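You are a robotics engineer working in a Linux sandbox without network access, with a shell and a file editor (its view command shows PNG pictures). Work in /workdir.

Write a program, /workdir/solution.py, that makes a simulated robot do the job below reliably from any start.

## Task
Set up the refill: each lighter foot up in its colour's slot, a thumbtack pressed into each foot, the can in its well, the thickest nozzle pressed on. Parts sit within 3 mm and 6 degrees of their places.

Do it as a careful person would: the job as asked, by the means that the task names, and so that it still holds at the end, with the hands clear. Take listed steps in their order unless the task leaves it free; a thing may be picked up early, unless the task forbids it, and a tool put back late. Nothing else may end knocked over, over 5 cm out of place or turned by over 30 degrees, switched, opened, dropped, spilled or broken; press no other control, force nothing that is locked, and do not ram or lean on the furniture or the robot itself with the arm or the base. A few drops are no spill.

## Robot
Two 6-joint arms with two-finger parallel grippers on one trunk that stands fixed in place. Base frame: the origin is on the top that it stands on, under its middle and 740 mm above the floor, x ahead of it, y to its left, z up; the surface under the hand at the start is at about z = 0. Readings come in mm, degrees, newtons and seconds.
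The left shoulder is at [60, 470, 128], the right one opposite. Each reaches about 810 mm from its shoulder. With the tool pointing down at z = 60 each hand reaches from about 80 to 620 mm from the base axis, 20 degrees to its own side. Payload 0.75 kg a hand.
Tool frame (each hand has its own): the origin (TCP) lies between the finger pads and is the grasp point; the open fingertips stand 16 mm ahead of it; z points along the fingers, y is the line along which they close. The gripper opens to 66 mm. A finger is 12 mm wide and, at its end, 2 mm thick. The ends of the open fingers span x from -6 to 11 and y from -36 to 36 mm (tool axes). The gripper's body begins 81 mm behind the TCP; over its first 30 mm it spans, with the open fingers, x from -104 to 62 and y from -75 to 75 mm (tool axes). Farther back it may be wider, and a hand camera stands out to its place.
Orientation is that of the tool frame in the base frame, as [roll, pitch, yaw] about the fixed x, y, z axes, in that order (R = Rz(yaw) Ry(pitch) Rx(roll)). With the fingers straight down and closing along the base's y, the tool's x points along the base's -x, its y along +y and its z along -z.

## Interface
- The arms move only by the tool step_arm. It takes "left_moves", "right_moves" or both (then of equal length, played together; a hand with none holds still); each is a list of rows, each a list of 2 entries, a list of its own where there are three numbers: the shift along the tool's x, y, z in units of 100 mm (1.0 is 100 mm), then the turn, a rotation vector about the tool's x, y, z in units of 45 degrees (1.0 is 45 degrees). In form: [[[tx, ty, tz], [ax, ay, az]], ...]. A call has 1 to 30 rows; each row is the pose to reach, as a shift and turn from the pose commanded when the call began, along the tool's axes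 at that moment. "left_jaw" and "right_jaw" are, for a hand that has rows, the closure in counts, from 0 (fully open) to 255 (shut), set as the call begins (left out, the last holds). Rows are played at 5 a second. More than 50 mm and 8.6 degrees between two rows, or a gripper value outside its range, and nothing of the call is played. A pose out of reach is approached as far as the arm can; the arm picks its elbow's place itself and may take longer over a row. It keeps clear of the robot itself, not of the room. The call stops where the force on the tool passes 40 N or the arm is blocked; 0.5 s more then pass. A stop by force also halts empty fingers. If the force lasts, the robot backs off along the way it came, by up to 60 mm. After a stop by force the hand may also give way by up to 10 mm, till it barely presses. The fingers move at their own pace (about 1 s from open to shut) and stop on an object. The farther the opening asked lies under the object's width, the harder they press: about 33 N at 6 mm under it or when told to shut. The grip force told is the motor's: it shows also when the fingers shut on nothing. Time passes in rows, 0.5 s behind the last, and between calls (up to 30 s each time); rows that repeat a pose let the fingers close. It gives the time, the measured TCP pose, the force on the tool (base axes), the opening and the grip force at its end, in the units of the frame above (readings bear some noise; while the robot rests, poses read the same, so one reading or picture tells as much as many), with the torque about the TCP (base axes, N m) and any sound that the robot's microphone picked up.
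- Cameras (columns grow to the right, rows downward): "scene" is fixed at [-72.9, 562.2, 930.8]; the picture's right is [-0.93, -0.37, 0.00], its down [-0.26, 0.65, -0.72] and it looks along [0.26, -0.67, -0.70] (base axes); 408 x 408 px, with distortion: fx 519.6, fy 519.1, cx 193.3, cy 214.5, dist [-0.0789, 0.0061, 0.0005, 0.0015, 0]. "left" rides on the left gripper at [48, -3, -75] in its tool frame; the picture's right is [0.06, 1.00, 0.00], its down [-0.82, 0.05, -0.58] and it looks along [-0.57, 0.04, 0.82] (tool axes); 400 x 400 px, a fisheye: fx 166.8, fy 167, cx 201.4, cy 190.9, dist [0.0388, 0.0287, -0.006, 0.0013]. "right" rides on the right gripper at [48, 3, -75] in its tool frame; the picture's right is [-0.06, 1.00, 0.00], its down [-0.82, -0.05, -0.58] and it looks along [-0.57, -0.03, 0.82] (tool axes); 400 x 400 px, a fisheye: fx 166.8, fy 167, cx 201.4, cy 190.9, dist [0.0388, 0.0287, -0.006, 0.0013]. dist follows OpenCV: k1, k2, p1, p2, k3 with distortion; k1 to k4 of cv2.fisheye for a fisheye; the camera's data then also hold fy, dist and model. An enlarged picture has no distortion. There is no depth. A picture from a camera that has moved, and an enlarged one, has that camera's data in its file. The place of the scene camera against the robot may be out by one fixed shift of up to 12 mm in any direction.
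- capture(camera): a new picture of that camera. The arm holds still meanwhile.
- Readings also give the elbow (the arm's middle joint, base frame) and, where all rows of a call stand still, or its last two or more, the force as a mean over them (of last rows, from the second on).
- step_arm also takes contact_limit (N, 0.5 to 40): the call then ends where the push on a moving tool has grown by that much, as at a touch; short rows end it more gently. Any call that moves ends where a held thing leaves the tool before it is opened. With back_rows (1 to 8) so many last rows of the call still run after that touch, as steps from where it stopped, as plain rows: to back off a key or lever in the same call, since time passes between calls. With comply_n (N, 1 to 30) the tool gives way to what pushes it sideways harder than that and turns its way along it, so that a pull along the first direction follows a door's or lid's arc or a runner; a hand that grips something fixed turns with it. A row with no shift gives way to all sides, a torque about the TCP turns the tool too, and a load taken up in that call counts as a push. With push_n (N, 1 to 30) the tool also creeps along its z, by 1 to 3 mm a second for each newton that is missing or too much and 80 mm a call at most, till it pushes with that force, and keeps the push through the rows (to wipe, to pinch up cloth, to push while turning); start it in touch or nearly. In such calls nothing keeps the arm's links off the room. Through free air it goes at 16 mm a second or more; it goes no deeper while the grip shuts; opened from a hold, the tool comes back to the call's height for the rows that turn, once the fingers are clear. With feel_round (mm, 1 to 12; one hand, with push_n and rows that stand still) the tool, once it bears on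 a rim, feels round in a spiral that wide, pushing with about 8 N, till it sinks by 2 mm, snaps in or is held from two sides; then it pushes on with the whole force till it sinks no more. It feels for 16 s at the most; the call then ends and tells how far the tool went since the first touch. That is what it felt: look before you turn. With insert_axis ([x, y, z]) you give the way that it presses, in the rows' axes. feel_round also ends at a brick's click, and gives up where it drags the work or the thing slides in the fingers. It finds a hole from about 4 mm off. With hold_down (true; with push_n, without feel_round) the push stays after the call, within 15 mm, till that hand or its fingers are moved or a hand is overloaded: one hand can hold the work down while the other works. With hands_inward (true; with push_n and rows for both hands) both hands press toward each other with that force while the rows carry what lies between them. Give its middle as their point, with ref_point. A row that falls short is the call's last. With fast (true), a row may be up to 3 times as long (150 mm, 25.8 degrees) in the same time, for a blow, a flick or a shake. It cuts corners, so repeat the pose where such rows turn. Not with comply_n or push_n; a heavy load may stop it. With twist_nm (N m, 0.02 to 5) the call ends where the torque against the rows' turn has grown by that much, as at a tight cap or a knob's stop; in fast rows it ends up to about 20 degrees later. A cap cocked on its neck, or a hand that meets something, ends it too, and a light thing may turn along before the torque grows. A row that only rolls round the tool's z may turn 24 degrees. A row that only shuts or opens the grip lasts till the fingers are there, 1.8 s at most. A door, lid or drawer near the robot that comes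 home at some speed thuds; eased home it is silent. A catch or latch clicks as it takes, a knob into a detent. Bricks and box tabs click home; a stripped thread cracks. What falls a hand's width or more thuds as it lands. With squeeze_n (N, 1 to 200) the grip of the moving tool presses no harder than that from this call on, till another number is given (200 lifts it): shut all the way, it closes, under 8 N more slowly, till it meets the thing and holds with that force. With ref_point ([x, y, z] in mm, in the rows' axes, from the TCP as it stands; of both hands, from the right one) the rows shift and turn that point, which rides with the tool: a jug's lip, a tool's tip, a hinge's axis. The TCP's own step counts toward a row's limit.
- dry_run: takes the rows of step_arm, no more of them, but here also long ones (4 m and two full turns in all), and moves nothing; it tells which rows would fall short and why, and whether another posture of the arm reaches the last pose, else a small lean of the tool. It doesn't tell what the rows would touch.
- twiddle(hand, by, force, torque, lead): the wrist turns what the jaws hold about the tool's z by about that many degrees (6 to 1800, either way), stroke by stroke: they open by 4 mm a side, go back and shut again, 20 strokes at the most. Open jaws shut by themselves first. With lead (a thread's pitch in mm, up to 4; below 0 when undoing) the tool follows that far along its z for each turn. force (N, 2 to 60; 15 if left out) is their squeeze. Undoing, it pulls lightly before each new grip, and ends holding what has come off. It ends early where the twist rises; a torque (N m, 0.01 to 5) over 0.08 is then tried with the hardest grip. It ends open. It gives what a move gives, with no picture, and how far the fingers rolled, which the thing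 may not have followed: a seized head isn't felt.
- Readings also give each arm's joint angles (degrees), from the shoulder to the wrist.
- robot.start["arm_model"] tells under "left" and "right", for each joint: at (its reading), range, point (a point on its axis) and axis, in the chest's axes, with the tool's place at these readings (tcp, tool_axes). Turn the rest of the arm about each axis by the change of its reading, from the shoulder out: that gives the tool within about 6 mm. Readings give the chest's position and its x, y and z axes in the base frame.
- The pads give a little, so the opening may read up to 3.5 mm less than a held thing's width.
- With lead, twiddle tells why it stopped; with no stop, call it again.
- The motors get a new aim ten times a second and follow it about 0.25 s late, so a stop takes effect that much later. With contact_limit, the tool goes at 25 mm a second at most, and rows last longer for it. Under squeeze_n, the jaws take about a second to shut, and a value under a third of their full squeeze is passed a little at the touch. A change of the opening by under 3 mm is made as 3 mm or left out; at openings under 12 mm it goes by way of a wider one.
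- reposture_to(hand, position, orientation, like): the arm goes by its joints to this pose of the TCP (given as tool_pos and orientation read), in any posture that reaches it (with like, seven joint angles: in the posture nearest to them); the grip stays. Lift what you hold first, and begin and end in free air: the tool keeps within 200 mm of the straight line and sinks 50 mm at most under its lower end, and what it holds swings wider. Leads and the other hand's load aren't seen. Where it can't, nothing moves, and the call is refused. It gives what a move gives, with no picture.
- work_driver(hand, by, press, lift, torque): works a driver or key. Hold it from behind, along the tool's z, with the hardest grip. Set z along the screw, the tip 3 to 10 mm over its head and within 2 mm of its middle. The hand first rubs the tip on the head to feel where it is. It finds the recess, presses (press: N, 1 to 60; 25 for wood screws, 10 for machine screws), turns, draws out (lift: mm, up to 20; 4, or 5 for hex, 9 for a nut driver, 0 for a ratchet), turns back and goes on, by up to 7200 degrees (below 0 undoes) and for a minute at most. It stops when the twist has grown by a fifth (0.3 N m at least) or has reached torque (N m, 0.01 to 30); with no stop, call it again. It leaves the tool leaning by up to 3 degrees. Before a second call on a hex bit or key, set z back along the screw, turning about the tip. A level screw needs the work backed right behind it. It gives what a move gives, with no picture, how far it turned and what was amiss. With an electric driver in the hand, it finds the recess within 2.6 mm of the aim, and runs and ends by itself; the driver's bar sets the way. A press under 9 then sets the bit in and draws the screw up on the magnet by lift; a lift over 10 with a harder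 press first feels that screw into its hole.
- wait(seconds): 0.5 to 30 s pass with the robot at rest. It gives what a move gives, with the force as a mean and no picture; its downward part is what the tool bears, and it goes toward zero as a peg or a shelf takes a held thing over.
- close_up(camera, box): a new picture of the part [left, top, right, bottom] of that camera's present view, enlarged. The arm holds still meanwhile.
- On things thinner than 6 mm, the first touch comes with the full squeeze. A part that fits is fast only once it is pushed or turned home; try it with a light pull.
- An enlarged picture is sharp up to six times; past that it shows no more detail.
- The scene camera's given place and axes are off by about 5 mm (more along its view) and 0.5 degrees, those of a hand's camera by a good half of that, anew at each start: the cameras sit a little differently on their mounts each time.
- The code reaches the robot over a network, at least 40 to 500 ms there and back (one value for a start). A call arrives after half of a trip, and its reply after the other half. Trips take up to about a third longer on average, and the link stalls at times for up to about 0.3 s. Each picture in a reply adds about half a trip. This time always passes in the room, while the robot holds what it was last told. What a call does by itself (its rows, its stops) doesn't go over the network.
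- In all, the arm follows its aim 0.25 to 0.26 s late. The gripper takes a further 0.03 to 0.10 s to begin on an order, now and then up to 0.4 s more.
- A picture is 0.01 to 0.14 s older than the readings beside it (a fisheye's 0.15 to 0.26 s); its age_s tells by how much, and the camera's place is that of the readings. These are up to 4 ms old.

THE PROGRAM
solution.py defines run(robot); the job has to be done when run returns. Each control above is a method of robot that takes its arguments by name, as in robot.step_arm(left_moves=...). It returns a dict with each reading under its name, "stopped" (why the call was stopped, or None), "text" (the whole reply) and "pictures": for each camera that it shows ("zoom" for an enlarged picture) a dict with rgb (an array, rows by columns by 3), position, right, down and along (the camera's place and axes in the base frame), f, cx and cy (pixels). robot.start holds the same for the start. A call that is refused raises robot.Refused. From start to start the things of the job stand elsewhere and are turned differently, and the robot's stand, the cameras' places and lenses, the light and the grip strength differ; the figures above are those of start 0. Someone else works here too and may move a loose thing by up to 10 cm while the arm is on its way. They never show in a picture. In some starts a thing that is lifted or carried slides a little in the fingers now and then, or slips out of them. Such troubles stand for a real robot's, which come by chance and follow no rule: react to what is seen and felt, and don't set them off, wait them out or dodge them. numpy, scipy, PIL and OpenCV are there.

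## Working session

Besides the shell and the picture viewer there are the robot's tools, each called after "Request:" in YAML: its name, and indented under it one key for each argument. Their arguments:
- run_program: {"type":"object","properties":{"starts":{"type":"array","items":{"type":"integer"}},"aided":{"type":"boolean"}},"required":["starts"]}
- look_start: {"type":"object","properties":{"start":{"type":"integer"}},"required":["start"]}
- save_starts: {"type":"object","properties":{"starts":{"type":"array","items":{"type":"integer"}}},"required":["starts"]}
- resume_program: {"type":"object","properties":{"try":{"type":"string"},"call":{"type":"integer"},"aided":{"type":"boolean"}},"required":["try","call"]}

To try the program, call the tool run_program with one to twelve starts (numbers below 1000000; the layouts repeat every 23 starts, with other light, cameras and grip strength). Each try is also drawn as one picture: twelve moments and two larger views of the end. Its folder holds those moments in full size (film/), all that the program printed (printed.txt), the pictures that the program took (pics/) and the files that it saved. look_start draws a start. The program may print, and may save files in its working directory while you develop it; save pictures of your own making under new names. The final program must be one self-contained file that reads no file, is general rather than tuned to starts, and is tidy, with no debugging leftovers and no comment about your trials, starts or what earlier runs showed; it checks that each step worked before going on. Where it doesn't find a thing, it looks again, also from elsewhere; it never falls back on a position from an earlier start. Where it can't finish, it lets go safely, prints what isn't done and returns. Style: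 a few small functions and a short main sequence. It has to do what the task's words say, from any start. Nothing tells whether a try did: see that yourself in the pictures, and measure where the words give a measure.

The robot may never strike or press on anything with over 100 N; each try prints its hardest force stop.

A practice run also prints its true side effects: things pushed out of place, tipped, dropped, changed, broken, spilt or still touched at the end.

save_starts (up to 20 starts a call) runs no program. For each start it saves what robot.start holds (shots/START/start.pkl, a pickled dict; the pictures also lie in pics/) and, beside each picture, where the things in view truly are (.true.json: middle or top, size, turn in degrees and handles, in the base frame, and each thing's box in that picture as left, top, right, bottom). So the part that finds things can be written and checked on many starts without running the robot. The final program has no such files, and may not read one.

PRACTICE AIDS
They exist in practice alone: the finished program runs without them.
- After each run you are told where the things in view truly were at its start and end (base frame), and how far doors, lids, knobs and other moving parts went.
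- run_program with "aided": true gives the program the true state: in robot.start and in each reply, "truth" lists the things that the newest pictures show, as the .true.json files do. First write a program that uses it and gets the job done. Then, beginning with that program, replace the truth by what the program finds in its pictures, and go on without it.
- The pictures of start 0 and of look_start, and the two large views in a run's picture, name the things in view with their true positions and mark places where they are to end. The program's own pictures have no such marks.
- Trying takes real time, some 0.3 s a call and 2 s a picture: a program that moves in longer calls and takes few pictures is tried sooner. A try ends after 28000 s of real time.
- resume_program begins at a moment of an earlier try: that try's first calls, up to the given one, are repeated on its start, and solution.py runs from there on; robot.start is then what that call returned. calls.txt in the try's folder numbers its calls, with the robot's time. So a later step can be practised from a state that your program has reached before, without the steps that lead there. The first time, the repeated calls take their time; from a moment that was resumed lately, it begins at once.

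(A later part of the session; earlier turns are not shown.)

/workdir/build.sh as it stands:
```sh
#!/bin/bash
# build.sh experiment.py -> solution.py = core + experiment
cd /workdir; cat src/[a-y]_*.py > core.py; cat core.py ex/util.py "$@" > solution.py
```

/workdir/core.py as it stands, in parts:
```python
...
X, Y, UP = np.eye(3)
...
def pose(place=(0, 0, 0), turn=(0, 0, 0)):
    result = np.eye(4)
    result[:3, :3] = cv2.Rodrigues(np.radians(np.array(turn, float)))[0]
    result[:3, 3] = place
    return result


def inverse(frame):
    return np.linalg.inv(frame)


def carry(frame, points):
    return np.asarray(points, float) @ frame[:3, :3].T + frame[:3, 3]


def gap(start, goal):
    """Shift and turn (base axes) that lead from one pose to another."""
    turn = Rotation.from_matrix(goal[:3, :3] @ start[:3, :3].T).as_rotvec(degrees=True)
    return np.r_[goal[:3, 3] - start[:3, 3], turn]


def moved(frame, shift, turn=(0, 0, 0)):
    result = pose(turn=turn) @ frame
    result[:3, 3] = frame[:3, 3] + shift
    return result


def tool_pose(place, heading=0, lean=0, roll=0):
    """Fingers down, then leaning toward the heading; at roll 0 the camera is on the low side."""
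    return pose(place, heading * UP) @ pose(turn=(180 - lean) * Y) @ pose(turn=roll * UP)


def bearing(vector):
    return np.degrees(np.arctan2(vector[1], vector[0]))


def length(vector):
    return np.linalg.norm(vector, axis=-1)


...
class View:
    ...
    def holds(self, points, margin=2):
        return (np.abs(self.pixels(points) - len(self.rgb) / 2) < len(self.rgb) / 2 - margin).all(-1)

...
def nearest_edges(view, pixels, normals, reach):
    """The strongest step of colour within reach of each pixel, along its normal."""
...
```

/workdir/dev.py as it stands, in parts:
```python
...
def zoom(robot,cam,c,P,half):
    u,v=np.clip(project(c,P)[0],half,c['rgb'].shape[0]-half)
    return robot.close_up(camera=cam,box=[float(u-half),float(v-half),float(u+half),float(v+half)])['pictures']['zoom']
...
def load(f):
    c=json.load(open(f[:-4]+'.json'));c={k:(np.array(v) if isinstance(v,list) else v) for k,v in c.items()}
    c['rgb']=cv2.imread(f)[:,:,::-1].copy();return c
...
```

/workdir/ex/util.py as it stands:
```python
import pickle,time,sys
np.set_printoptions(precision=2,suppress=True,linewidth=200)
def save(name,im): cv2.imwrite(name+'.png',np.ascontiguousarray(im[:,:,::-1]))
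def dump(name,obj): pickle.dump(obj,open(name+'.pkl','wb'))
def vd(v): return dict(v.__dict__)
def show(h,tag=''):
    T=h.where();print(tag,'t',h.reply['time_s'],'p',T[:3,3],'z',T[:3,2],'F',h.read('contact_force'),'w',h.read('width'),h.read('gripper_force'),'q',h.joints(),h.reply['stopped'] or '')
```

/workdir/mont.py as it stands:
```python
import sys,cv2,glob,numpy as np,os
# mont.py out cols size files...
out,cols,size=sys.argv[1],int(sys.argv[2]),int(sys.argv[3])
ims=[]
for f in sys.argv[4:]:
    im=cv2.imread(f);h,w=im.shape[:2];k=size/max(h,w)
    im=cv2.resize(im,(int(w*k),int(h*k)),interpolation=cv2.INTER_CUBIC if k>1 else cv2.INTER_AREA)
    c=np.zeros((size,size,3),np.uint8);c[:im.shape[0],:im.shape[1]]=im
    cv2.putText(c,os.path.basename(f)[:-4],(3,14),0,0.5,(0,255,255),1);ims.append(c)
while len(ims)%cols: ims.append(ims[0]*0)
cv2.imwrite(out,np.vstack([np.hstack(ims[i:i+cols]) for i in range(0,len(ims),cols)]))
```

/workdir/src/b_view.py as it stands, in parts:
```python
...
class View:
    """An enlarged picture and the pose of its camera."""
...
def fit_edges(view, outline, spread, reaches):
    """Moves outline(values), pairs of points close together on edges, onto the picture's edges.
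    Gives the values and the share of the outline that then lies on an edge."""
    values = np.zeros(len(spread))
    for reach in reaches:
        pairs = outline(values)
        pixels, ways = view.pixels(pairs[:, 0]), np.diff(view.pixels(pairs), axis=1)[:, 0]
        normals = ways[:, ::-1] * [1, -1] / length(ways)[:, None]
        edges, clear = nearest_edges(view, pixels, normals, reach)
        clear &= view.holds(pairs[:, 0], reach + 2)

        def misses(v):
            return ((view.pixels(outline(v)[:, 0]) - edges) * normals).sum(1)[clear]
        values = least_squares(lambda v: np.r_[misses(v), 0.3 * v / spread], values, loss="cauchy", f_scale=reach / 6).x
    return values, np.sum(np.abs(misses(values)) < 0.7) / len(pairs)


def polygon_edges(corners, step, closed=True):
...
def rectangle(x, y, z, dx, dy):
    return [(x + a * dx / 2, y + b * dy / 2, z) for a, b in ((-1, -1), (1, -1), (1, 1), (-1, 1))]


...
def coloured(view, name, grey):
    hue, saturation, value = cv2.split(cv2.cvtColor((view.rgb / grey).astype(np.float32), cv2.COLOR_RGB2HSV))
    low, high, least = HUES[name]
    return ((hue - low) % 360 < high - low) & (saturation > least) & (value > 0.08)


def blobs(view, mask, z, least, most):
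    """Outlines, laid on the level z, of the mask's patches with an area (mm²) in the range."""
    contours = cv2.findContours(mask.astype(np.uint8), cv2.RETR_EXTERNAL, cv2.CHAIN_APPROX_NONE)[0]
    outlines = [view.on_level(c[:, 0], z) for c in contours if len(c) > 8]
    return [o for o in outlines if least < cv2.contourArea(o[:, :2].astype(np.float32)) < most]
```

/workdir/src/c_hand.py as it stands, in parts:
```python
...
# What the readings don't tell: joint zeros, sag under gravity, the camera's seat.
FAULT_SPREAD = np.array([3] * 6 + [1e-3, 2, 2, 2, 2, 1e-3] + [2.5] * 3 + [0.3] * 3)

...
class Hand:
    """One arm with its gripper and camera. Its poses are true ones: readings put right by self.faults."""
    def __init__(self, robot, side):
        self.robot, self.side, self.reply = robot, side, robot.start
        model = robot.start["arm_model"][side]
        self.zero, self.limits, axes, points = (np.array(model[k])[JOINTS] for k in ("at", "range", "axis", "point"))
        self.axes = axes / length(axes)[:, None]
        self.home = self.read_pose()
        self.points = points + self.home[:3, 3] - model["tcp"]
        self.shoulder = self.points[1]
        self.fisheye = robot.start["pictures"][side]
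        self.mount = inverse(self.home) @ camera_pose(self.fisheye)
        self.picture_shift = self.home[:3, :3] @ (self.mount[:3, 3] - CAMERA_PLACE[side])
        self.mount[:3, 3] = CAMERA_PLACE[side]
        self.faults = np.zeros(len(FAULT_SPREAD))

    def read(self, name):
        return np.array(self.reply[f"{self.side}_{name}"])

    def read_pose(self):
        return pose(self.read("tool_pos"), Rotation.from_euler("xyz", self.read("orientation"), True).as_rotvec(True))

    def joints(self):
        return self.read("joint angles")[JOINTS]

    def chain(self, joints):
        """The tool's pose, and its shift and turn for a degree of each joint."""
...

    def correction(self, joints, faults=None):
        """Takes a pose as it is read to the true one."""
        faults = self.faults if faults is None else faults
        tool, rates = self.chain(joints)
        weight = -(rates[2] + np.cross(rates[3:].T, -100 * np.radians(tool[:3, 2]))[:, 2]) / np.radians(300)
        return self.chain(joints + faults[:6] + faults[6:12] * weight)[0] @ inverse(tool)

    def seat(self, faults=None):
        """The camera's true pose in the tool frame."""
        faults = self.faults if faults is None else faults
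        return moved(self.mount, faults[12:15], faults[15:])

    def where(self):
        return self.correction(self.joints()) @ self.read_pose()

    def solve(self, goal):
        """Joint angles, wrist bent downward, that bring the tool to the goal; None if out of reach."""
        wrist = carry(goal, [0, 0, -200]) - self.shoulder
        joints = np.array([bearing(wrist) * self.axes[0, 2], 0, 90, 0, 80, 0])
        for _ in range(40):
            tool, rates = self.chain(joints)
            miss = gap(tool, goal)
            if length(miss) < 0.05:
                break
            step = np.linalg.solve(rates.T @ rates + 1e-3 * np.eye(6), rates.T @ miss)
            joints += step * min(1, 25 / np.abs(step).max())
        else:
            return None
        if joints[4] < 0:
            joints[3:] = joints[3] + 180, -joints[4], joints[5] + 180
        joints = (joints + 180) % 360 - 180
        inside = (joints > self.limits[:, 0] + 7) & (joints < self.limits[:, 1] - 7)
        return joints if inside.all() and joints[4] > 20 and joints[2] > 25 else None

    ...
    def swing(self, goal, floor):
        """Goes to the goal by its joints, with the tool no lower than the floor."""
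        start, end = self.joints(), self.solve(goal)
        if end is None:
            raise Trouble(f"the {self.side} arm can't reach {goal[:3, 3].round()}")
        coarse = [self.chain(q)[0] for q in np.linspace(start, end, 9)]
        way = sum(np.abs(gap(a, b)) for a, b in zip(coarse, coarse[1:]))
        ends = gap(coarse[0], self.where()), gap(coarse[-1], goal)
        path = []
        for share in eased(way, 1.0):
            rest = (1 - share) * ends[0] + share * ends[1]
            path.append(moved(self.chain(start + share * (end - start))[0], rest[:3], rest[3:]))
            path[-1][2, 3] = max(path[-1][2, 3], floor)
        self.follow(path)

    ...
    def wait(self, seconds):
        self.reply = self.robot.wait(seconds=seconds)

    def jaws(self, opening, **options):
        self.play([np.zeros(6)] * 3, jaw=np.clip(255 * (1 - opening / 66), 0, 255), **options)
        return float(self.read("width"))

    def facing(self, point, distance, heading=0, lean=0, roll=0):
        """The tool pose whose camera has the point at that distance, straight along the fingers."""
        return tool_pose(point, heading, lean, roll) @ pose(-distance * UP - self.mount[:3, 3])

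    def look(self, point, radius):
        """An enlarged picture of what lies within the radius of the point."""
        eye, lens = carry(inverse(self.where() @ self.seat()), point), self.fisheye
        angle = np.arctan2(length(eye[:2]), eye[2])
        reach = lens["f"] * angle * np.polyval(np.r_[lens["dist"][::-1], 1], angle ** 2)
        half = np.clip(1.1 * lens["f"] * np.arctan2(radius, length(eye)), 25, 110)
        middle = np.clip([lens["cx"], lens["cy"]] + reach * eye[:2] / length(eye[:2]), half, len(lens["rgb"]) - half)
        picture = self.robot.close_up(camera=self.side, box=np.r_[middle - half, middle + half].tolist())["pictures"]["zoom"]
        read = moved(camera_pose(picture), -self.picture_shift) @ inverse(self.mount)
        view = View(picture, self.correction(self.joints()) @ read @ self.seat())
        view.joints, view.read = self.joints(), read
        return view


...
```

View /workdir/tmp/a.png

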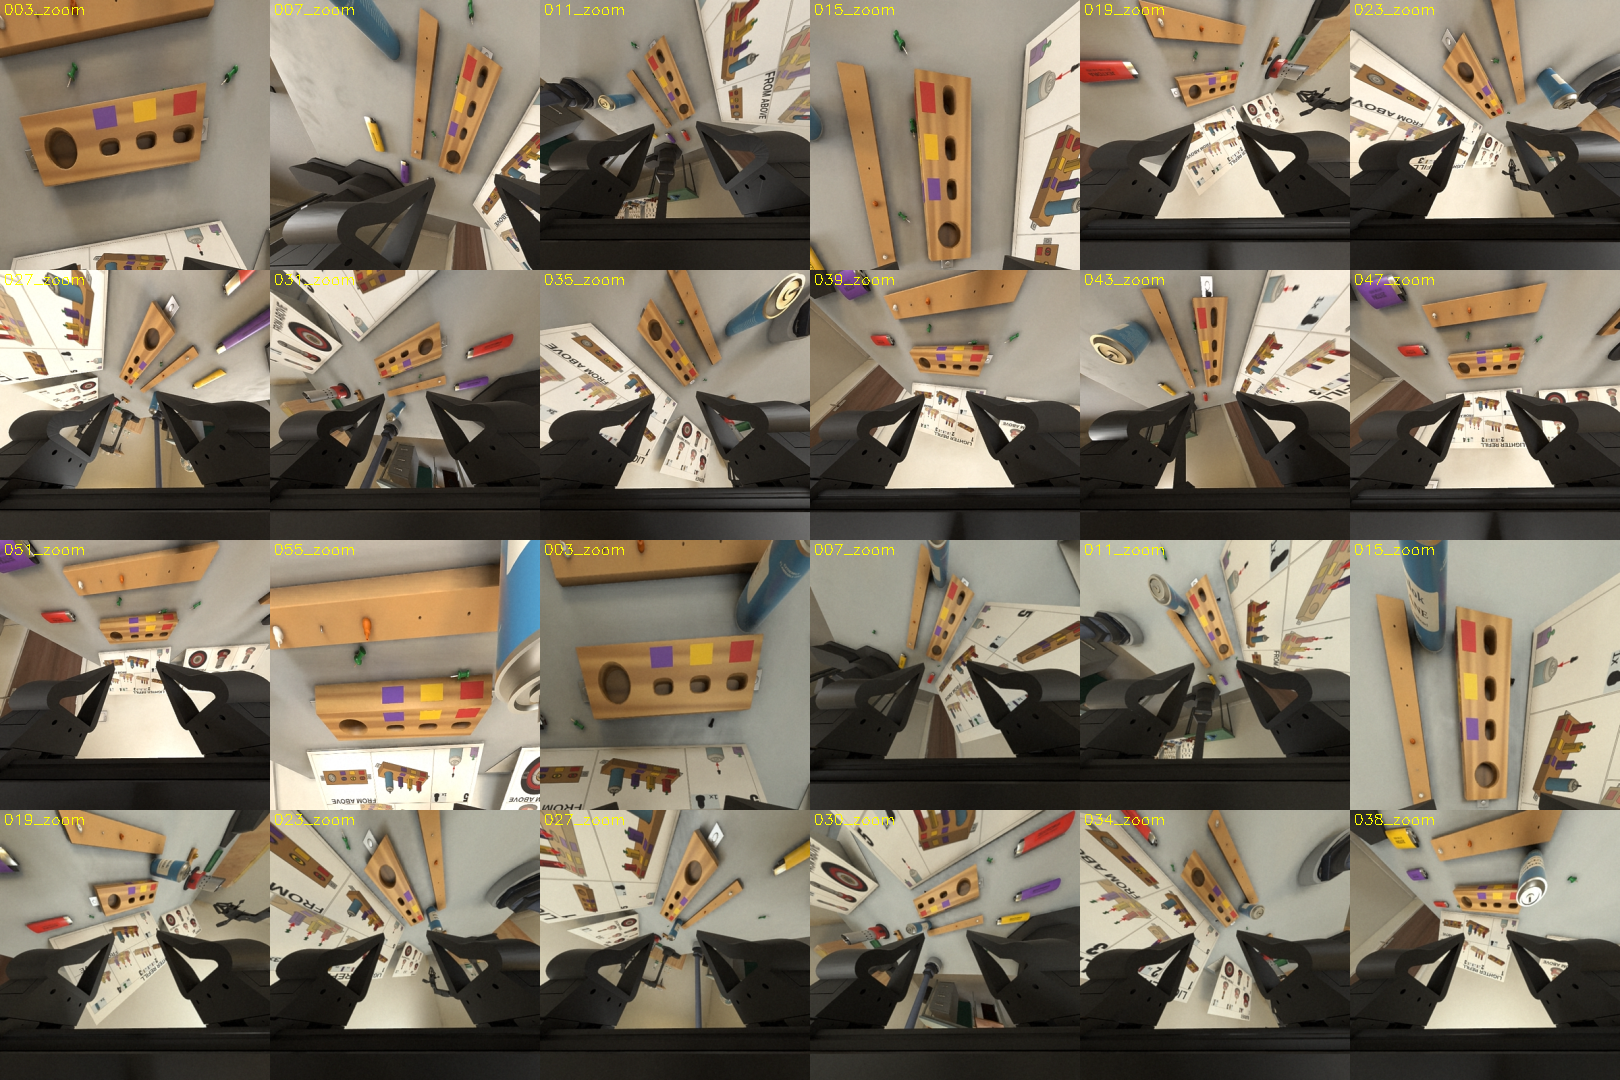

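```bash
cd /workdir && grep close_up runs/011_start9/calls.txt | head -3; python3 - <<'E'
import json,glob,re,numpy as np,pickle
np.set_printoptions(precision=2,suppress=True,linewidth=200)
from core import *
st,out=pickle.load(open('runs/011_start9/log.pkl','rb'))
for f in sorted(glob.glob('runs/011_start9/pics/*zoom.json'))[:17]:
    c=json.load(open(f));print(f[-13:],c['f'],c['cx'],c['cy'],[k for k in c if k not in('f','cx','cy','position','right','down','along')],'x',np.array([-c['cx'],400-c['cx']])/c['f'],'y',np.array([-c['cy'],400-c['cy']])/c['f'])
E
```

```text
3 5.0 s close_up
6 11.5 s close_up
9 17.9 s close_up
003_zoom.json 235.8 192.3 433.0 ['age_s'] x [-0.82  0.88] y [-1.84 -0.14]
007_zoom.json 134.1 287.4 287.4 ['age_s'] x [-2.14  0.84] y [-2.14  0.84]
011_zoom.json 93.2 199.8 199.8 ['age_s'] x [-2.14  2.15] y [-2.14  2.15]
015_zoom.json 234.4 207.9 430.3 ['age_s'] x [-0.89  0.82] y [-1.84 -0.13]
019_zoom.json 93.2 199.8 199.8 ['age_s'] x [-2.14  2.15] y [-2.14  2.15]
023_zoom.json 93.2 199.8 199.8 ['age_s'] x [-2.14  2.15] y [-2.14  2.15]
027_zoom.json 93.2 199.8 199.8 ['age_s'] x [-2.14  2.15] y [-2.14  2.15]
031_zoom.json 93.2 199.8 199.8 ['age_s'] x [-2.14  2.15] y [-2.14  2.15]
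035_zoom.json 93.2 199.8 199.8 ['age_s'] x [-2.14  2.15] y [-2.14  2.15]
039_zoom.json 93.2 199.8 199.8 ['age_s'] x [-2.14  2.15] y [-2.14  2.15]
043_zoom.json 93.2 199.8 199.8 ['age_s'] x [-2.14  2.15] y [-2.14  2.15]
047_zoom.json 93.2 199.8 199.8 ['age_s'] x [-2.14  2.15] y [-2.14  2.15]
051_zoom.json 93.2 199.8 199.8 ['age_s'] x [-2.14  2.15] y [-2.14  2.15]
055_zoom.json 242.4 189.5 443.8 ['age_s'] x [-0.78  0.87] y [-1.83 -0.18]
060_zoom.json 364.4 194.2 247.2 ['age_s'] x [-0.53  0.56] y [-0.68  0.42]
064_zoom.json 861.3 189.1 291.0 ['age_s'] x [-0.22  0.24] y [-0.34  0.13]
068_zoom.json 1215.6 185.6 324.4 ['age_s'] x [-0.15  0.18] y [-0.27  0.06]
```

```bash
cd /workdir && python3 - <<'E'
import re
s=open('src/c_hand.py').read()
s=s.replace('''FAULT_SPREAD = np.array([3] * 6 + [1e-3, 2, 2, 2, 2, 1e-3] + [2.5] * 3 + [0.3] * 3)''','''FAULT_SPREAD = np.array([0.5, 1, 1, 3, 3, 3] + [1e-3, 1, 1, 1, 1, 1e-3] + [2.5] * 3 + [0.3] * 3)
SIGHT = np.array([-0.2, 0, 0.98])  # clear of the fingers and near the middle of the lens''')
s=s.replace('''        self.shoulder = self.points[1]
''','''        self.base = np.eye(4)
''')
s=s.replace('''    def correction(self, joints, faults=None):
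        """Takes a pose as it is read to the true one."""''','''    def correction(self, joints, faults=None):
        """Takes a pose as it is read to the true one, both in the robot's base frame."""''')
s=s.replace("return self.correction(self.joints()) @ self.read_pose()","return self.base @ self.correction(self.joints()) @ self.read_pose()")
s=s.replace("        wrist = carry(goal, [0, 0, -200]) - self.shoulder\n","        goal = inverse(self.base) @ goal\n        wrist = carry(goal, [0, 0, -200]) - self.points[1]\n")
s=s.replace("coarse = [self.chain(q)[0] for","coarse = [self.base @ self.chain(q)[0] for")
s=s.replace("moved(self.chain(start + share * (end - start))[0]","moved(self.base @ self.chain(start + share * (end - start))[0]")
s=s.replace('''at that distance, straight along the fingers."""''','''at that distance."""''')
s=s.replace("pose(-distance * UP - self.mount[:3, 3])","pose(-distance * SIGHT - self.mount[:3, 3])")
s=s.replace('''        half = np.clip(1.1 * lens["f"] * np.arctan2(radius, length(eye)), 25, 110)
        middle = np.clip([lens["cx"], lens["cy"]] + reach * eye[:2] / length(eye[:2]), half, len(lens["rgb"]) - half)
''','''        offset = min(reach, 140) * eye[:2] / length(eye[:2])
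        widest = (np.sqrt(2 * 180 ** 2 - np.ptp(np.abs(offset)) ** 2) - np.abs(offset).sum()) / 2
        half = np.clip(lens["f"] * np.arctan2(radius, length(eye)), 25, widest)
        middle = offset + [lens["cx"], lens["cy"]]
''')
s=s.replace("View(picture, self.correction(","View(picture, self.base @ self.correction(")
open('src/c_hand.py','w').write(s)
s=open('src/b_view.py').read()
s=s.replace('''    Gives the values and the share of the outline that then lies on an edge."""''','''    Gives the values, their covariance and the share of the outline that then lies on an edge."""''')
s=s.replace('''        values = least_squares(lambda v: np.r_[misses(v), 0.3 * v / spread], values, loss="cauchy", f_scale=reach / 6).x
    return values, np.sum(np.abs(misses(values)) < 0.7) / len(pairs)''','''        fit = least_squares(lambda v: np.r_[misses(v), 0.3 * v / spread], values, loss="cauchy", f_scale=reach / 6)
        values = fit.x
    return values, inverse(fit.jac.T @ fit.jac + np.diag(0.01 / spread ** 2)), np.sum(np.abs(misses(values)) < 0.7) / len(pairs)''')
open('src/b_view.py','w').write(s)
E
cat > src/d_rack.py <<'E'


# ---------------------------------------------------------------- the rack, and calibration on it
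# From here on the origin lies on the table under the rack's middle, x away from the robot, y to the left.

RACK_TOP = 35
PATCH_X, SLOT_X, SLOT_YS, WELL = -22, 6, (90, 40, -10), (0, -75)
COLOURS = ("red", "yellow", "purple")
PATCH_EDGES = np.concatenate([polygon_edges(rectangle(PATCH_X, y, RACK_TOP + 0.3, 18, 28), 3) for y in SLOT_YS])
RACK_EDGES = np.concatenate([PATCH_EDGES, polygon_edges(rectangle(0, 0, RACK_TOP, 71.7, 229.4), 5),
                             polygon_edges(rectangle(-109.8, 5, 13.1, 29.5, 238), 8)])


def table_grey(view):
    pixels = view.rgb.reshape(-1, 3).astype(float)
    dull = (np.ptp(pixels, axis=1) < 0.35 * pixels.max(1)) & (pixels.max(1) > 60)
    return np.median(pixels[dull], 0)


def patch_rows(view):
    """Poses of the rack that would explain three coloured patches in a row."""
    grey = table_grey(view)
    spots = [[o.mean(0) for o in blobs(view, coloured(view, c, grey), RACK_TOP, 280, 750)] for c in COLOURS]
    for row in itertools.product(*spots):
        left, middle, right = sorted(row, key=lambda spot: -spot[1])
        if abs(length(left - right) - 100) < 14 and length(left + right - 2 * middle) < 10:
            yield pose(middle, (bearing(left - right) - 90) * UP) @ pose((-PATCH_X, -SLOT_YS[1], -RACK_TOP))


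def sight_rack(view, guesses):
    """The rack's pose as this view has it, with a weight for its six values; None if it isn't seen well."""
    best, best_share = None, 0.6
    for rack in guesses:
        for edges, tilt, reaches in ((PATCH_EDGES, 0.7, (8, 6, 4)), (RACK_EDGES, 4, (8, 6, 4, 3, 2))):
            values, doubt, share = fit_edges(view, lambda v: carry(rack @ pose(v[:3], v[3:]), edges),
                                             np.array([20, 20, 20, tilt, tilt, 4]), reaches)
            rack = rack @ pose(values[:3], values[3:])
        if share > best_share:
            doubt += np.diag([0.25, 0.25, 0.25, 0.05, 0.05, 0.05]) ** 2
            best, best_share = (rack, inverse(np.linalg.cholesky(doubt))), share
    view.share = best_share
    return best


def calibrate(hand, sightings):
    """Finds the arm's faults and its base's pose that agree best with its sightings of the rack."""
    spread = np.r_[FAULT_SPREAD, 50, 50, 0.5, 1]

    def base(v):
        return pose(v[-4:-1], v[-1] * UP)

    def misses(v):
        faults = v[:-4]
        return [weight @ gap(np.eye(4), base(v) @ hand.correction(view.joints, faults) @ view.read @ hand.seat(faults) @ seen)
                for view, seen, weight in sightings]
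    usual = np.r_[0 * hand.faults, hand.base[:2, 3], 0, 0]
    now = np.r_[hand.faults, hand.base[:3, 3], bearing(hand.base[:, 0])]
    values = least_squares(lambda v: np.r_[np.ravel(misses(v)), (v - usual) / spread], now,
                           x_scale=spread, loss="soft_l1", f_scale=2, ftol=1e-4).x
    hand.faults, hand.base = values[:-4], base(values)
    hand.misses = np.array(misses(values))
E
cat > ex/e1.py <<'E'
VIEWS={'right':[(0,-10,0,290),(0,0,60,290),(0,0,115,280),(45,20,130,290),(60,40,60,290),(60,20,0,270),(90,25,-40,280),(45,20,-120,280),(0,0,-50,280),(-30,25,-30,280),(-60,20,30,280),(0,15,0,260),(0,35,0,280),(0,50,0,330)],
'left':[(-80,35,0,310),(-80,40,60,320),(-50,35,0,310),(-40,45,40,350),(-80,35,-60,310),(-90,45,0,340),(-80,50,-130,330),(-110,45,0,360),(-70,50,0,380)]}
def run(robot):
    out={};base=pose((-330,170,0));mid=np.array([-30,0,30]);log=open('log.txt','w')
    for side in('right','left'):
        h=Hand(robot,side);S=[];A=[];h.base=base
        for hd,ln,ro,d in VIEWS[side]:
            g=h.facing(mid,d,hd,ln,ro)
            if h.solve(g) is None: print('skip',side,hd,ln,ro,file=log);continue
            h.swing(g,190);h.wait(1)
            v=h.look(mid,125);K=sight_rack(v,[np.eye(4),*patch_rows(v)]);A.append(vd(v))
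            print((hd,ln,ro,d),g[2,3].round(),round(v.share,2),None if K is None else gap(np.eye(4),K[0]),file=log)
            if K is not None:
                S.append((v,inverse(v.camera)@K[0],K[1]));calibrate(h,S)
        print(h.faults,gap(np.eye(4),h.base),'\n',h.misses,file=log);base=h.base
        h.swing(h.base@tool_pose((200,h.points[1,1]*.6,230),0,0),200);tips=[]
        for o in (66,30,0):
            h.jaws(o);h.wait(1);tips.append((h.read('width'),vd(h.look(carry(h.where(),(0,0,16)),max(14,o*.65)))))
        h.jaws(66)
        out[side]=dict(faults=h.faults,A=A,tips=tips,base=h.base,mount=h.mount)
    dump('log',(robot.start,out));log.close()
E
./build.sh ex/e1.py
```

```text
(no output)
```

Request:
run_program:
  starts: [0,9,13,2]

```text
start 0: the program ran to its end; ended at 188 s after 93 calls; force stops 0; side effects: none; picture: runs/012_start0/film.png
truly, at the start (base frame, mm): empty lighter middle [218.0, -355.0, 7.0], turned 16.0 degrees; empty lighter middle [330.0, -376.0, 7.0], turned -4.0 degrees; empty lighter middle [400.0, -356.0, 7.0], turned 30.0 degrees; small gas can middle [280.0, -154.0, 70.0], turned 87.0 degrees; thumbtack middle [166.0, -63.0, 4.0], turned -92.0 degrees; thumbtack middle [171.0, 10.0, 4.0], turned -29.0 degrees; burner tube middle [335.0, 295.0, 104.0], turned -90.0 degrees; wind shield middle [335.0, 295.0, 109.0], turned -90.0 degrees; scrap tray middle [265.0, 455.0, 9.0], turned -90.0 degrees; bench burner middle [335.0, 295.0, 38.0], turned -90.0 degrees; burner leaflet middle [614.0, 325.0, 133.0], turned -90.0 degrees; refill leaflet middle [552.0, -159.0, 133.0], turned -90.0 degrees; sooty jet middle [295.0, 165.0, 21.0], turned -90.0 degrees; new jet middle [255.0, 165.0, 21.0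], turned -90.0 degrees
truly, at the end (base frame, mm): empty lighter middle [218.0, -355.0, 7.0], turned 16.0 degrees; empty lighter middle [330.0, -376.0, 7.0], turned -4.0 degrees; empty lighter middle [400.0, -356.0, 7.0], turned 30.0 degrees; small gas can middle [280.0, -154.0, 70.0], turned 87.0 degrees; thumbtack middle [166.0, -63.0, 4.0], turned -92.0 degrees; thumbtack middle [171.0, 10.0, 4.0], turned -29.0 degrees; burner tube middle [335.0, 295.0, 104.0], turned -90.0 degrees; wind shield middle [335.0, 295.0, 109.0], turned -90.0 degrees; bench burner middle [335.0, 295.0, 38.0], turned -90.0 degrees; new jet middle [255.0, 165.0, 21.0], turned -90.0 degrees; sooty jet middle [295.0, 165.0, 21.0], turned -90.0 degrees; scrap tray middle [265.0, 455.0, 9.0], turned -90.0 degrees; refill leaflet middle [552.0, -159.0, 133.0], turned -90.0 degrees; burner leaflet middle [614.0, 325.0, 133.0], turned -90.0 degrees

start 9: the program ran to its end; ended at 192 s after 87 calls; force stops 0; side effects: none; picture: runs/012_start9/film.png
truly, at the start (base frame, mm): empty lighter middle [81.0, -272.0, 7.0], turned 13.0 degrees; empty lighter middle [161.0, -356.0, 7.0], turned 2.0 degrees; empty lighter middle [249.0, -388.0, 7.0], turned -1.0 degrees; small gas can middle [125.0, -93.0, 70.0], turned -105.0 degrees; thumbtack middle [259.0, -9.0, 4.0], turned -161.0 degrees; thumbtack middle [263.0, -92.0, 4.0], turned 166.0 degrees; thumbtack middle [235.0, -210.0, 4.0], turned 63.0 degrees; burner tube middle [285.0, 295.0, 104.0], turned -90.0 degrees; wind shield middle [285.0, 295.0, 109.0], turned -90.0 degrees; burner leaflet middle [564.0, 325.0, 133.0], turned -90.0 degrees; scrap tray middle [215.0, 455.0, 9.0], turned -90.0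 degrees; bench burner middle [285.0, 295.0, 38.0], turned -90.0 degrees; refill leaflet middle [539.0, -194.0, 133.0], turned -89.0 degrees; sooty jet middle [245.0, 165.0, 21.0], turned -90.0 degrees; new jet middle [205.0, 165.0, 21.0], turned -90.0 degrees; light switch rocker middle [686.0, -500.0, 453.0], turned to 7.0 degrees (shut -7.0, open 7.0)
truly, at the end (base frame, mm): empty lighter middle [81.0, -272.0, 7.0], turned 13.0 degrees; empty lighter middle [161.0, -356.0, 7.0], turned 2.0 degrees; empty lighter middle [249.0, -388.0, 7.0], turned -1.0 degrees; small gas can middle [125.0, -93.0, 70.0], turned -105.0 degrees; thumbtack middle [259.0, -9.0, 4.0], turned -161.0 degrees; burner tube middle [285.0, 295.0, 104.0], turned -90.0 degrees; wind shield middle [285.0, 295.0, 109.0], turned -90.0 degrees; bench burner middle [285.0, 295.0, 38.0], turned -90.0 degrees; new jet middle [205.0, 165.0, 21.0], turned -90.0 degrees; sooty jet middle [245.0, 165.0, 21.0], turned -90.0 degrees; scrap tray middle [215.0, 455.0, 9.0], turned -90.0 degrees; refill leaflet middle [539.0, -194.0, 133.0], turned -89.0 degrees; burner leaflet middle [564.0, 325.0, 133.0], turned -90.0 degrees
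truly, parts that move: light switch rocker turns from -7 (shut) to 7 (open) degrees: 7 at the start, 7 to 7 on the way, 7 at the end

start 13: the program ran to its end; ended at 157 s after 87 calls; force stops 0; side effects: none; picture: runs/012_start13/film.png
truly, at the start (base frame, mm): empty lighter middle [170.0, -374.0, 7.0], turned -5.0 degrees; empty lighter middle [231.0, -419.0, 7.0], turned 0.0 degrees; empty lighter middle [337.0, -413.0, 7.0], turned -1.0 degrees; small gas can middle [238.0, -58.0, 70.0], turned -72.0 degrees; thumbtack middle [52.0, -298.0, 4.0], turned -5.0 degrees; burner tube middle [285.0, 295.0, 104.0], turned -90.0 degrees; wind shield middle [285.0, 295.0, 109.0], turned -90.0 degrees; burner leaflet middle [564.0, 325.0, 133.0], turned -90.0 degrees; scrap tray middle [215.0, 455.0, 9.0], turned -90.0 degrees; bench burner middle [285.0, 295.0, 38.0], turned -90.0 degrees; refill leaflet middle [478.0, -247.0, 133.0], turned -92.0 degrees; sooty jet middle [245.0, 165.0, 21.0], turned -90.0 degrees; new jet middle [205.0, 165.0, 21.0], turned -90.0 degrees
truly, at the end (base frame, mm): empty lighter middle [170.0, -374.0, 7.0], turned -5.0 degrees; empty lighter middle [231.0, -419.0, 7.0], turned 0.0 degrees; empty lighter middle [337.0, -413.0, 7.0], turned -1.0 degrees; small gas can middle [238.0, -58.0, 70.0], turned -72.0 degrees; thumbtack middle [52.0, -298.0, 4.0], turned -5.0 degrees; burner tube middle [285.0, 295.0, 104.0], turned -90.0 degrees; wind shield middle [285.0, 295.0, 109.0], turned -90.0 degrees; bench burner middle [285.0, 295.0, 38.0], turned -90.0 degrees; new jet middle [205.0, 165.0, 21.0], turned -90.0 degrees; sooty jet middle [245.0, 165.0, 21.0], turned -90.0 degrees; scrap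 tray middle [215.0, 455.0, 9.0], turned -90.0 degrees; refill leaflet middle [478.0, -247.0, 133.0], turned -92.0 degrees; burner leaflet middle [564.0, 325.0, 133.0], turned -90.0 degrees

start 2: the program ran to its end; ended at 176 s after 90 calls; force stops 0; side effects: none; picture: runs/012_start2/film.png
truly, at the start (base frame, mm): empty lighter middle [216.0, -395.0, 7.0], turned 11.0 degrees; empty lighter middle [305.0, -427.0, 7.0], turned 20.0 degrees; empty lighter middle [419.0, -375.0, 7.0], turned -32.0 degrees; small gas can middle [435.0, -221.0, 70.0], turned 153.0 degrees; thumbtack middle [170.0, -65.0, 4.0], turned -38.0 degrees; thumbtack middle [154.0, -120.0, 4.0], turned -23.0 degrees; thick adapter nozzle middle [202.0, -160.0, 6.0], turned 63.0 degrees; burner tube middle [335.0, 295.0, 104.0], turned -90.0 degrees; wind shield middle [335.0, 295.0, 109.0], turned -90.0 degrees; scrap tray middle [265.0, 455.0, 9.0], turned -90.0 degrees; bench burner middle [335.0, 295.0, 38.0], turned -90.0 degrees; burner leaflet middle [614.0, 325.0, 133.0], turned -90.0 degrees; thin adapter nozzle middle [245.0, -270.0, 20.0], turned -90.0 degrees; middling adapter nozzle middle [245.0, -190.0, 20.0], turned -90.0 degrees; sooty jet middle [295.0, 165.0, 21.0], turned -90.0 degrees; new jet middle [255.0, 165.0, 21.0], turned -90.0 degrees
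truly, at the end (base frame, mm): empty lighter middle [216.0, -395.0, 7.0], turned 11.0 degrees; empty lighter middle [305.0, -427.0, 7.0], turned 20.0 degrees; empty lighter middle [419.0, -375.0, 7.0], turned -32.0 degrees; small gas can middle [435.0, -221.0, 70.0], turned 153.0 degrees; thumbtack middle [170.0, -65.0, 4.0], turned -38.0 degrees; thumbtack middle [154.0, -120.0, 4.0], turned -23.0 degrees; burner tube middle [335.0, 295.0, 104.0], turned -90.0 degrees; wind shield middle [335.0, 295.0, 109.0], turned -90.0 degrees; new jet middle [255.0, 165.0, 21.0], turned -90.0 degrees; bench burner middle [335.0, 295.0, 38.0], turned -90.0 degrees; sooty jet middle [295.0, 165.0, 21.0], turned -90.0 degrees; scrap tray middle [265.0, 455.0, 9.0], turned -90.0 degrees; refill leaflet middle [606.0, -186.0, 133.0], turned -87.0 degrees; burner leaflet middle [614.0, 325.0, 133.0], turned -90.0 degrees
```

```bash
cd /workdir && cat runs/012_start9/log.txt; for s in 0 13 2; do grep -c None runs/012_start$s/log.txt; grep -A0 '^\[' runs/012_start$s/log.txt; done; python3 mont.py tmp/a.png 6 270 $(ls runs/012_start9/pics/*zoom.png | head -24)
```

```text
(0, -10, 0, 290) 238.0 0.96 [-20.25 -13.39  -0.2   -2.99  -0.05   4.72]
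(0, 0, 60, 290) 239.0 0.82 [-2.2  -0.84 -0.86 -0.22  0.74  0.  ]
skip right 0 0 115
(45, 20, 130, 290) 228.0 0.86 [-0.02  0.09  1.9   0.07  0.39  0.03]
(60, 40, 60, 290) 185.0 0.88 [-0.9  -2.25  0.87 -0.5   0.83 -0.14]
(60, 20, 0, 270) 206.0 0.83 [ 0.65 -0.16  0.53 -0.19  0.56  0.08]
(90, 25, -40, 280) 209.0 0.94 [-0.24  0.53  0.1  -0.18 -0.27 -0.06]
(45, 20, -120, 280) 219.0 0.86 [ 0.57 -0.21 -0.52 -0.05  0.04 -0.07]
(0, 0, -50, 280) 229.0 0.81 [-0.    0.03 -0.06  0.11  0.25  0.06]
(-30, 25, -30, 280) 208.0 0.81 [ 0.16 -0.01 -0.19  0.3   0.25  0.36]
(-60, 20, 30, 280) 214.0 0.85 [-0.09 -0.27 -0.23  0.03  0.17  0.04]
(0, 15, 0, 260) 202.0 0.76 [-0.53  0.09  0.26  0.08  0.45  0.08]
(0, 35, 0, 280) 188.0 0.81 [0.09 0.5  0.09 0.16 0.16 0.14]
(0, 50, 0, 330) 175.0 0.6 None
[-0.06 -0.13 -0.23  2.03 -2.23  4.29 -0.   -0.16  0.1   0.29  0.1  -0.    0.51 -0.59  1.77 -0.3   0.1   0.04] [-309.96  161.41   -0.63    0.      0.     -0.23] 
 [[ 0.16  0.1   1.21 -0.47 -1.93 -0.2 ]
 [-0.53 -0.51 -0.12 -0.88  0.06  0.17]
 [-0.38  0.16 -0.22 -1.07  1.09 -0.3 ]
 [-2.29 -2.04  0.13 -1.63  0.81 -0.31]
 [-0.89 -0.22  1.08 -0.34  1.73 -0.03]
 [-0.18  0.06  0.32 -0.31 -0.17 -0.24]
 [ 1.16  0.03 -1.01 -0.28  0.17 -0.92]
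 [-0.03  0.1   0.12  0.31  0.72 -0.01]
 [-0.07  0.23 -0.11  1.08  0.86  1.63]
 [-0.36 -0.77 -0.24  0.13  0.64  0.19]
 [-1.39  0.22  0.04  0.3   0.36  0.26]
 [ 0.05  1.05 -0.05  0.38  1.04  0.45]]
(-80, 35, 0, 310) 209.0 0.86 [-3.03 -2.6  -1.84 -0.31  1.24  1.7 ]
(-80, 40, 60, 320) 209.0 0.94 [ 3.17 -2.85  2.7  -0.19 -0.34  0.17]
(-50, 35, 0, 310) 209.0 0.74 [-2.   -0.33  0.68  0.07  0.21 -0.19]
(-40, 45, 40, 350) 209.0 0.81 [-1.38  0.35  0.93  0.04  0.05  0.04]
(-80, 35, -60, 310) 212.0 0.83 [-0.48 -0.05 -0.    0.1   0.31  0.07]
(-90, 45, 0, 340) 198.0 0.92 [ 0.13 -0.09 -0.09 -0.02 -0.14  0.04]
(-80, 50, -130, 330) 197.0 0.82 [0.25 0.95 0.28 0.2  0.34 0.13]
(-110, 45, 0, 360) 209.0 0.89 [-0.21  0.89  0.17  0.23 -0.34 -0.11]
skip left -70 50 0
[ 0.07 -0.12  0.14 -0.54  0.51 -1.53 -0.    0.   -0.29 -0.24  0.22  0.   -2.25 -1.83  2.14  0.21 -0.31  0.04] [-304.81  166.84   -0.21    0.      0.     -0.27] 
 [[-0.01 -0.35 -0.47 -0.25  0.5  -0.04]
 [ 0.58 -0.33 -0.14  0.58  0.07 -0.36]
 [-0.33  0.82  0.35 -0.08  0.79 -0.35]
 [-1.55 -0.03  0.24 -0.29 -0.49  0.31]
 [-1.31 -0.39 -0.15  0.24  1.04  0.35]
 [ 0.54 -0.45  0.12  0.05 -0.37 -0.13]
 [-0.23  1.49 -0.1   0.49  1.69  0.34]
 [ 0.2   1.06  0.34  0.6  -1.04 -0.  ]]
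1
[-0.24  0.2   0.9   1.84 -1.52  1.34 -0.   -0.12 -0.64 -0.43  0.29 -0.   -1.43  3.71  5.45 -0.07 -0.36 -0.02] [-353.86  167.99   -0.12    0.      0.     -1.08] 
--
[-0.08  0.05  0.18  1.04 -0.99  1.06  0.   -0.12 -0.05 -0.09 -0.25  0.    0.77 -1.56  0.21 -0.07  0.36  0.  ] [-355.82  166.28   -0.03    0.      0.      0.31] 
4
[-0.08  0.17 -0.42  1.68 -0.32 -0.48 -0.   -0.03  0.3  -0.68 -0.21  0.   -0.56 -1.01  1.33 -0.31 -0.06  0.01] [-303.75  163.1    -0.12    0.      0.     -0.31] 
--
[-0.01  0.02  0.14 -0.62 -0.96 -1.91 -0.   -0.09  0.28  0.08  0.1   0.    1.42 -0.12 -1.25 -0.1  -0.25  0.02] [-307.71  165.14   -0.03    0.      0.      0.04] 
4
[ 0.15 -0.05 -0.1  -2.9  -0.23 -3.52 -0.    0.15  0.02  0.96  0.47 -0.   -1.08 -1.94  2.08  0.04  0.15 -0.02] [-362.24  167.9    -0.04    0.      0.      0.61] 
--
[ 0.04  0.58 -0.2  -0.79  3.14 -3.42  0.   -0.04 -0.07 -0.65  0.15  0.   -1.72  3.1   1.83  0.07  0.29 -0.  ] [-346.3   165.65   -0.08    0.      0.     -0.16] 
```

View /workdir/tmp/a.png

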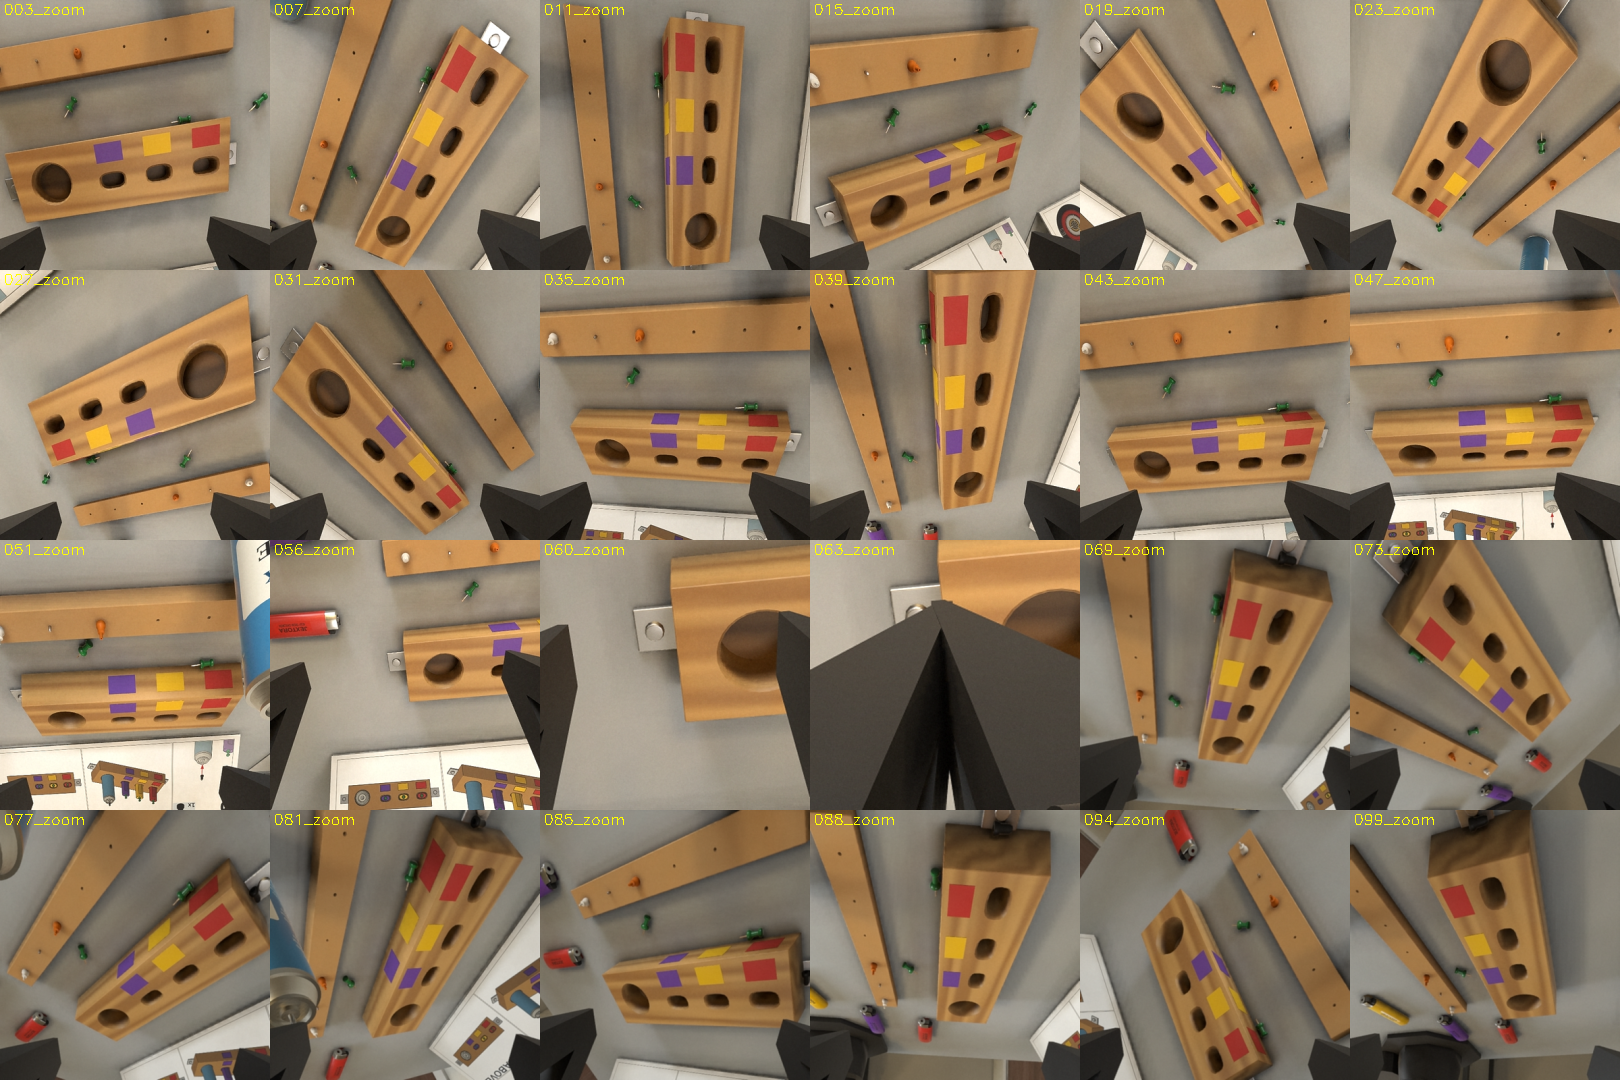

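```bash
cd /workdir && cat > off.py <<'E'
import pickle,numpy as np,cv2,sys,glob
from core import *
np.set_printoptions(precision=2,suppress=True,linewidth=200)
def mkview(d):
    v=View.__new__(View);v.__dict__.update(d);return v
def save(f,im): cv2.imwrite(f,np.ascontiguousarray(np.clip(im,0,255).astype(np.uint8)[:,:,::-1]))
def ortho(v,x0,x1,y0,y1,z,s):
    xs=x1-(np.arange(int((x1-x0)*s))+.5)/s;ys=y1-(np.arange(int((y1-y0)*s))+.5)/s
    Xx,Yy=np.meshgrid(xs,ys,indexing='ij');P=np.stack([Xx,Yy,np.full(Xx.shape,z)],-1)
    uv=v.pixels(P).astype(np.float32)
    return cv2.remap(v.rgb,uv[...,0],uv[...,1],cv2.INTER_CUBIC),v.holds(P)
def grid(im,x1,y1,s,step=10):
    im=np.clip(im,0,255).astype(np.uint8).copy();o=im.copy()
    for i in range(0,im.shape[0],int(step*s)): cv2.line(o,(0,i),(im.shape[1],i),(0,255,255),1);cv2.putText(im,str(int(x1-i/s)),(0,i),0,.35,(255,255,255),1)
    for j in range(0,im.shape[1],int(step*s)): cv2.line(o,(j,0),(j,im.shape[0]),(0,255,255),1);cv2.putText(im,str(int(y1-j/s)),(j,10+10*(j//int(step*s)%2)),0,.35,(255,255,255),1)
    return cv2.addWeighted(im,.8,o,.2,0)
def tile(ims,cols,size=400):
    ims=[cv2.resize(np.clip(i,0,255).astype(np.uint8),(size,size),interpolation=cv2.INTER_CUBIC if i.shape[0]<size else cv2.INTER_AREA) for i in ims]
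    while len(ims)%cols: ims.append(ims[0]*0)
    return np.vstack([np.hstack(ims[i:i+cols]) for i in range(0,len(ims),cols)])
E
cat > g1.py <<'E'
from off import *
V=[]
for s in (0,9,13,2):
    st,out=pickle.load(open(f'runs/012_start{s}/log.pkl','rb'))
    for side in out:
        for d in out[side]['A']:
            v=mkview(d);K=sight_rack(v,[np.eye(4),*patch_rows(v)])
            if K is not None: v.camera=inverse(K[0])@v.camera;V.append(v)
print(len(V))
g=np.array([0,0,35,71.7,229.4,-109.8,5,13.1,29.5,238,-22,18,28.])
def model(g):
    def pe(r,ref,step):
        out=[]
        r=np.array(r);ref=np.array(ref)
        for i in range(4):
            n=max(2,int(length(ref[(i+1)%4]-ref[i])/step));sh=(np.arange(n)[:,None,None]+[[.5],[.51]])/n
            out.append(r[i]+sh*(r[(i+1)%4]-r[i]))
        return np.concatenate(out)
    return np.concatenate([pe(rectangle(g[10],y,35.3,g[11],g[12]),rectangle(0,0,0,18,28),3) for y in SLOT_YS]+[pe(rectangle(*g[:5]),rectangle(0,0,0,72,230),5),pe(rectangle(*g[5:10]),rectangle(0,0,0,30,238),6)])
free=[0,1,2,3,4,5,6,7,8,9,11,12]
for it in range(6):
    H=0;b=0;ok=0
    for v in V:
        M=model(g);x,_,sh=fit_edges(v,lambda x:carry(pose(x[:3],x[3:]),M),np.array([20,20,20,4,4,4]),(3,2));v.camera=inverse(pose(x[:3],x[3:]))@v.camera
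        px=v.pixels(M[:,0]);w=np.diff(v.pixels(M),axis=1)[:,0];n=w[:,::-1]*[1,-1]/length(w)[:,None]
        e,cl=nearest_edges(v,px,n,5 if it<3 else 2);cl&=v.holds(M[:,0],6)
        def f(x):
            gg=g.copy();gg[free]+=x[6:];return ((v.pixels(carry(pose(x[:3],x[3:6]),model(gg)[:,0]))-e)*n).sum(1)
        x=np.zeros(6+len(free));r=f(x);J=np.array([(f(np.eye(len(x))[i]*1e-3)-r)/1e-3 for i in range(len(x))]).T
        wt=cl/np.sqrt(1+(r/.5)**2);ok=ok+cl*(abs(r)<.7);J*=wt[:,None];r=r*wt
        A,B=J[:,:6],J[:,6:];B=B-A@np.linalg.lstsq(A,B,rcond=None)[0];H=H+B.T@B;b=b+B.T@r
    g[free]-=np.linalg.solve(H,b);print(g,ok.mean()/len(V))
print((ok/len(V)*9.9).astype(int)[78:])
ims=[]
for z,x0,x1 in((35,-50,50),(g[7],-130,-90)):
    S=[];
    for v in V:
        im,m=ortho(v,x0,x1,-150,150,z,5)
        if v.camera[2,3]>230: im=im.astype(np.float32)/table_grey(v)*150;im[~m]=np.nan;S.append(im)
    ims.append(grid(np.nan_to_num(np.nanmedian(S,0)),x1,150,5))
save('tmp/a.png',np.vstack(ims))
E
python3 g1.py
```

```text
bash:  2121 Killed                     python3 g1.py
```

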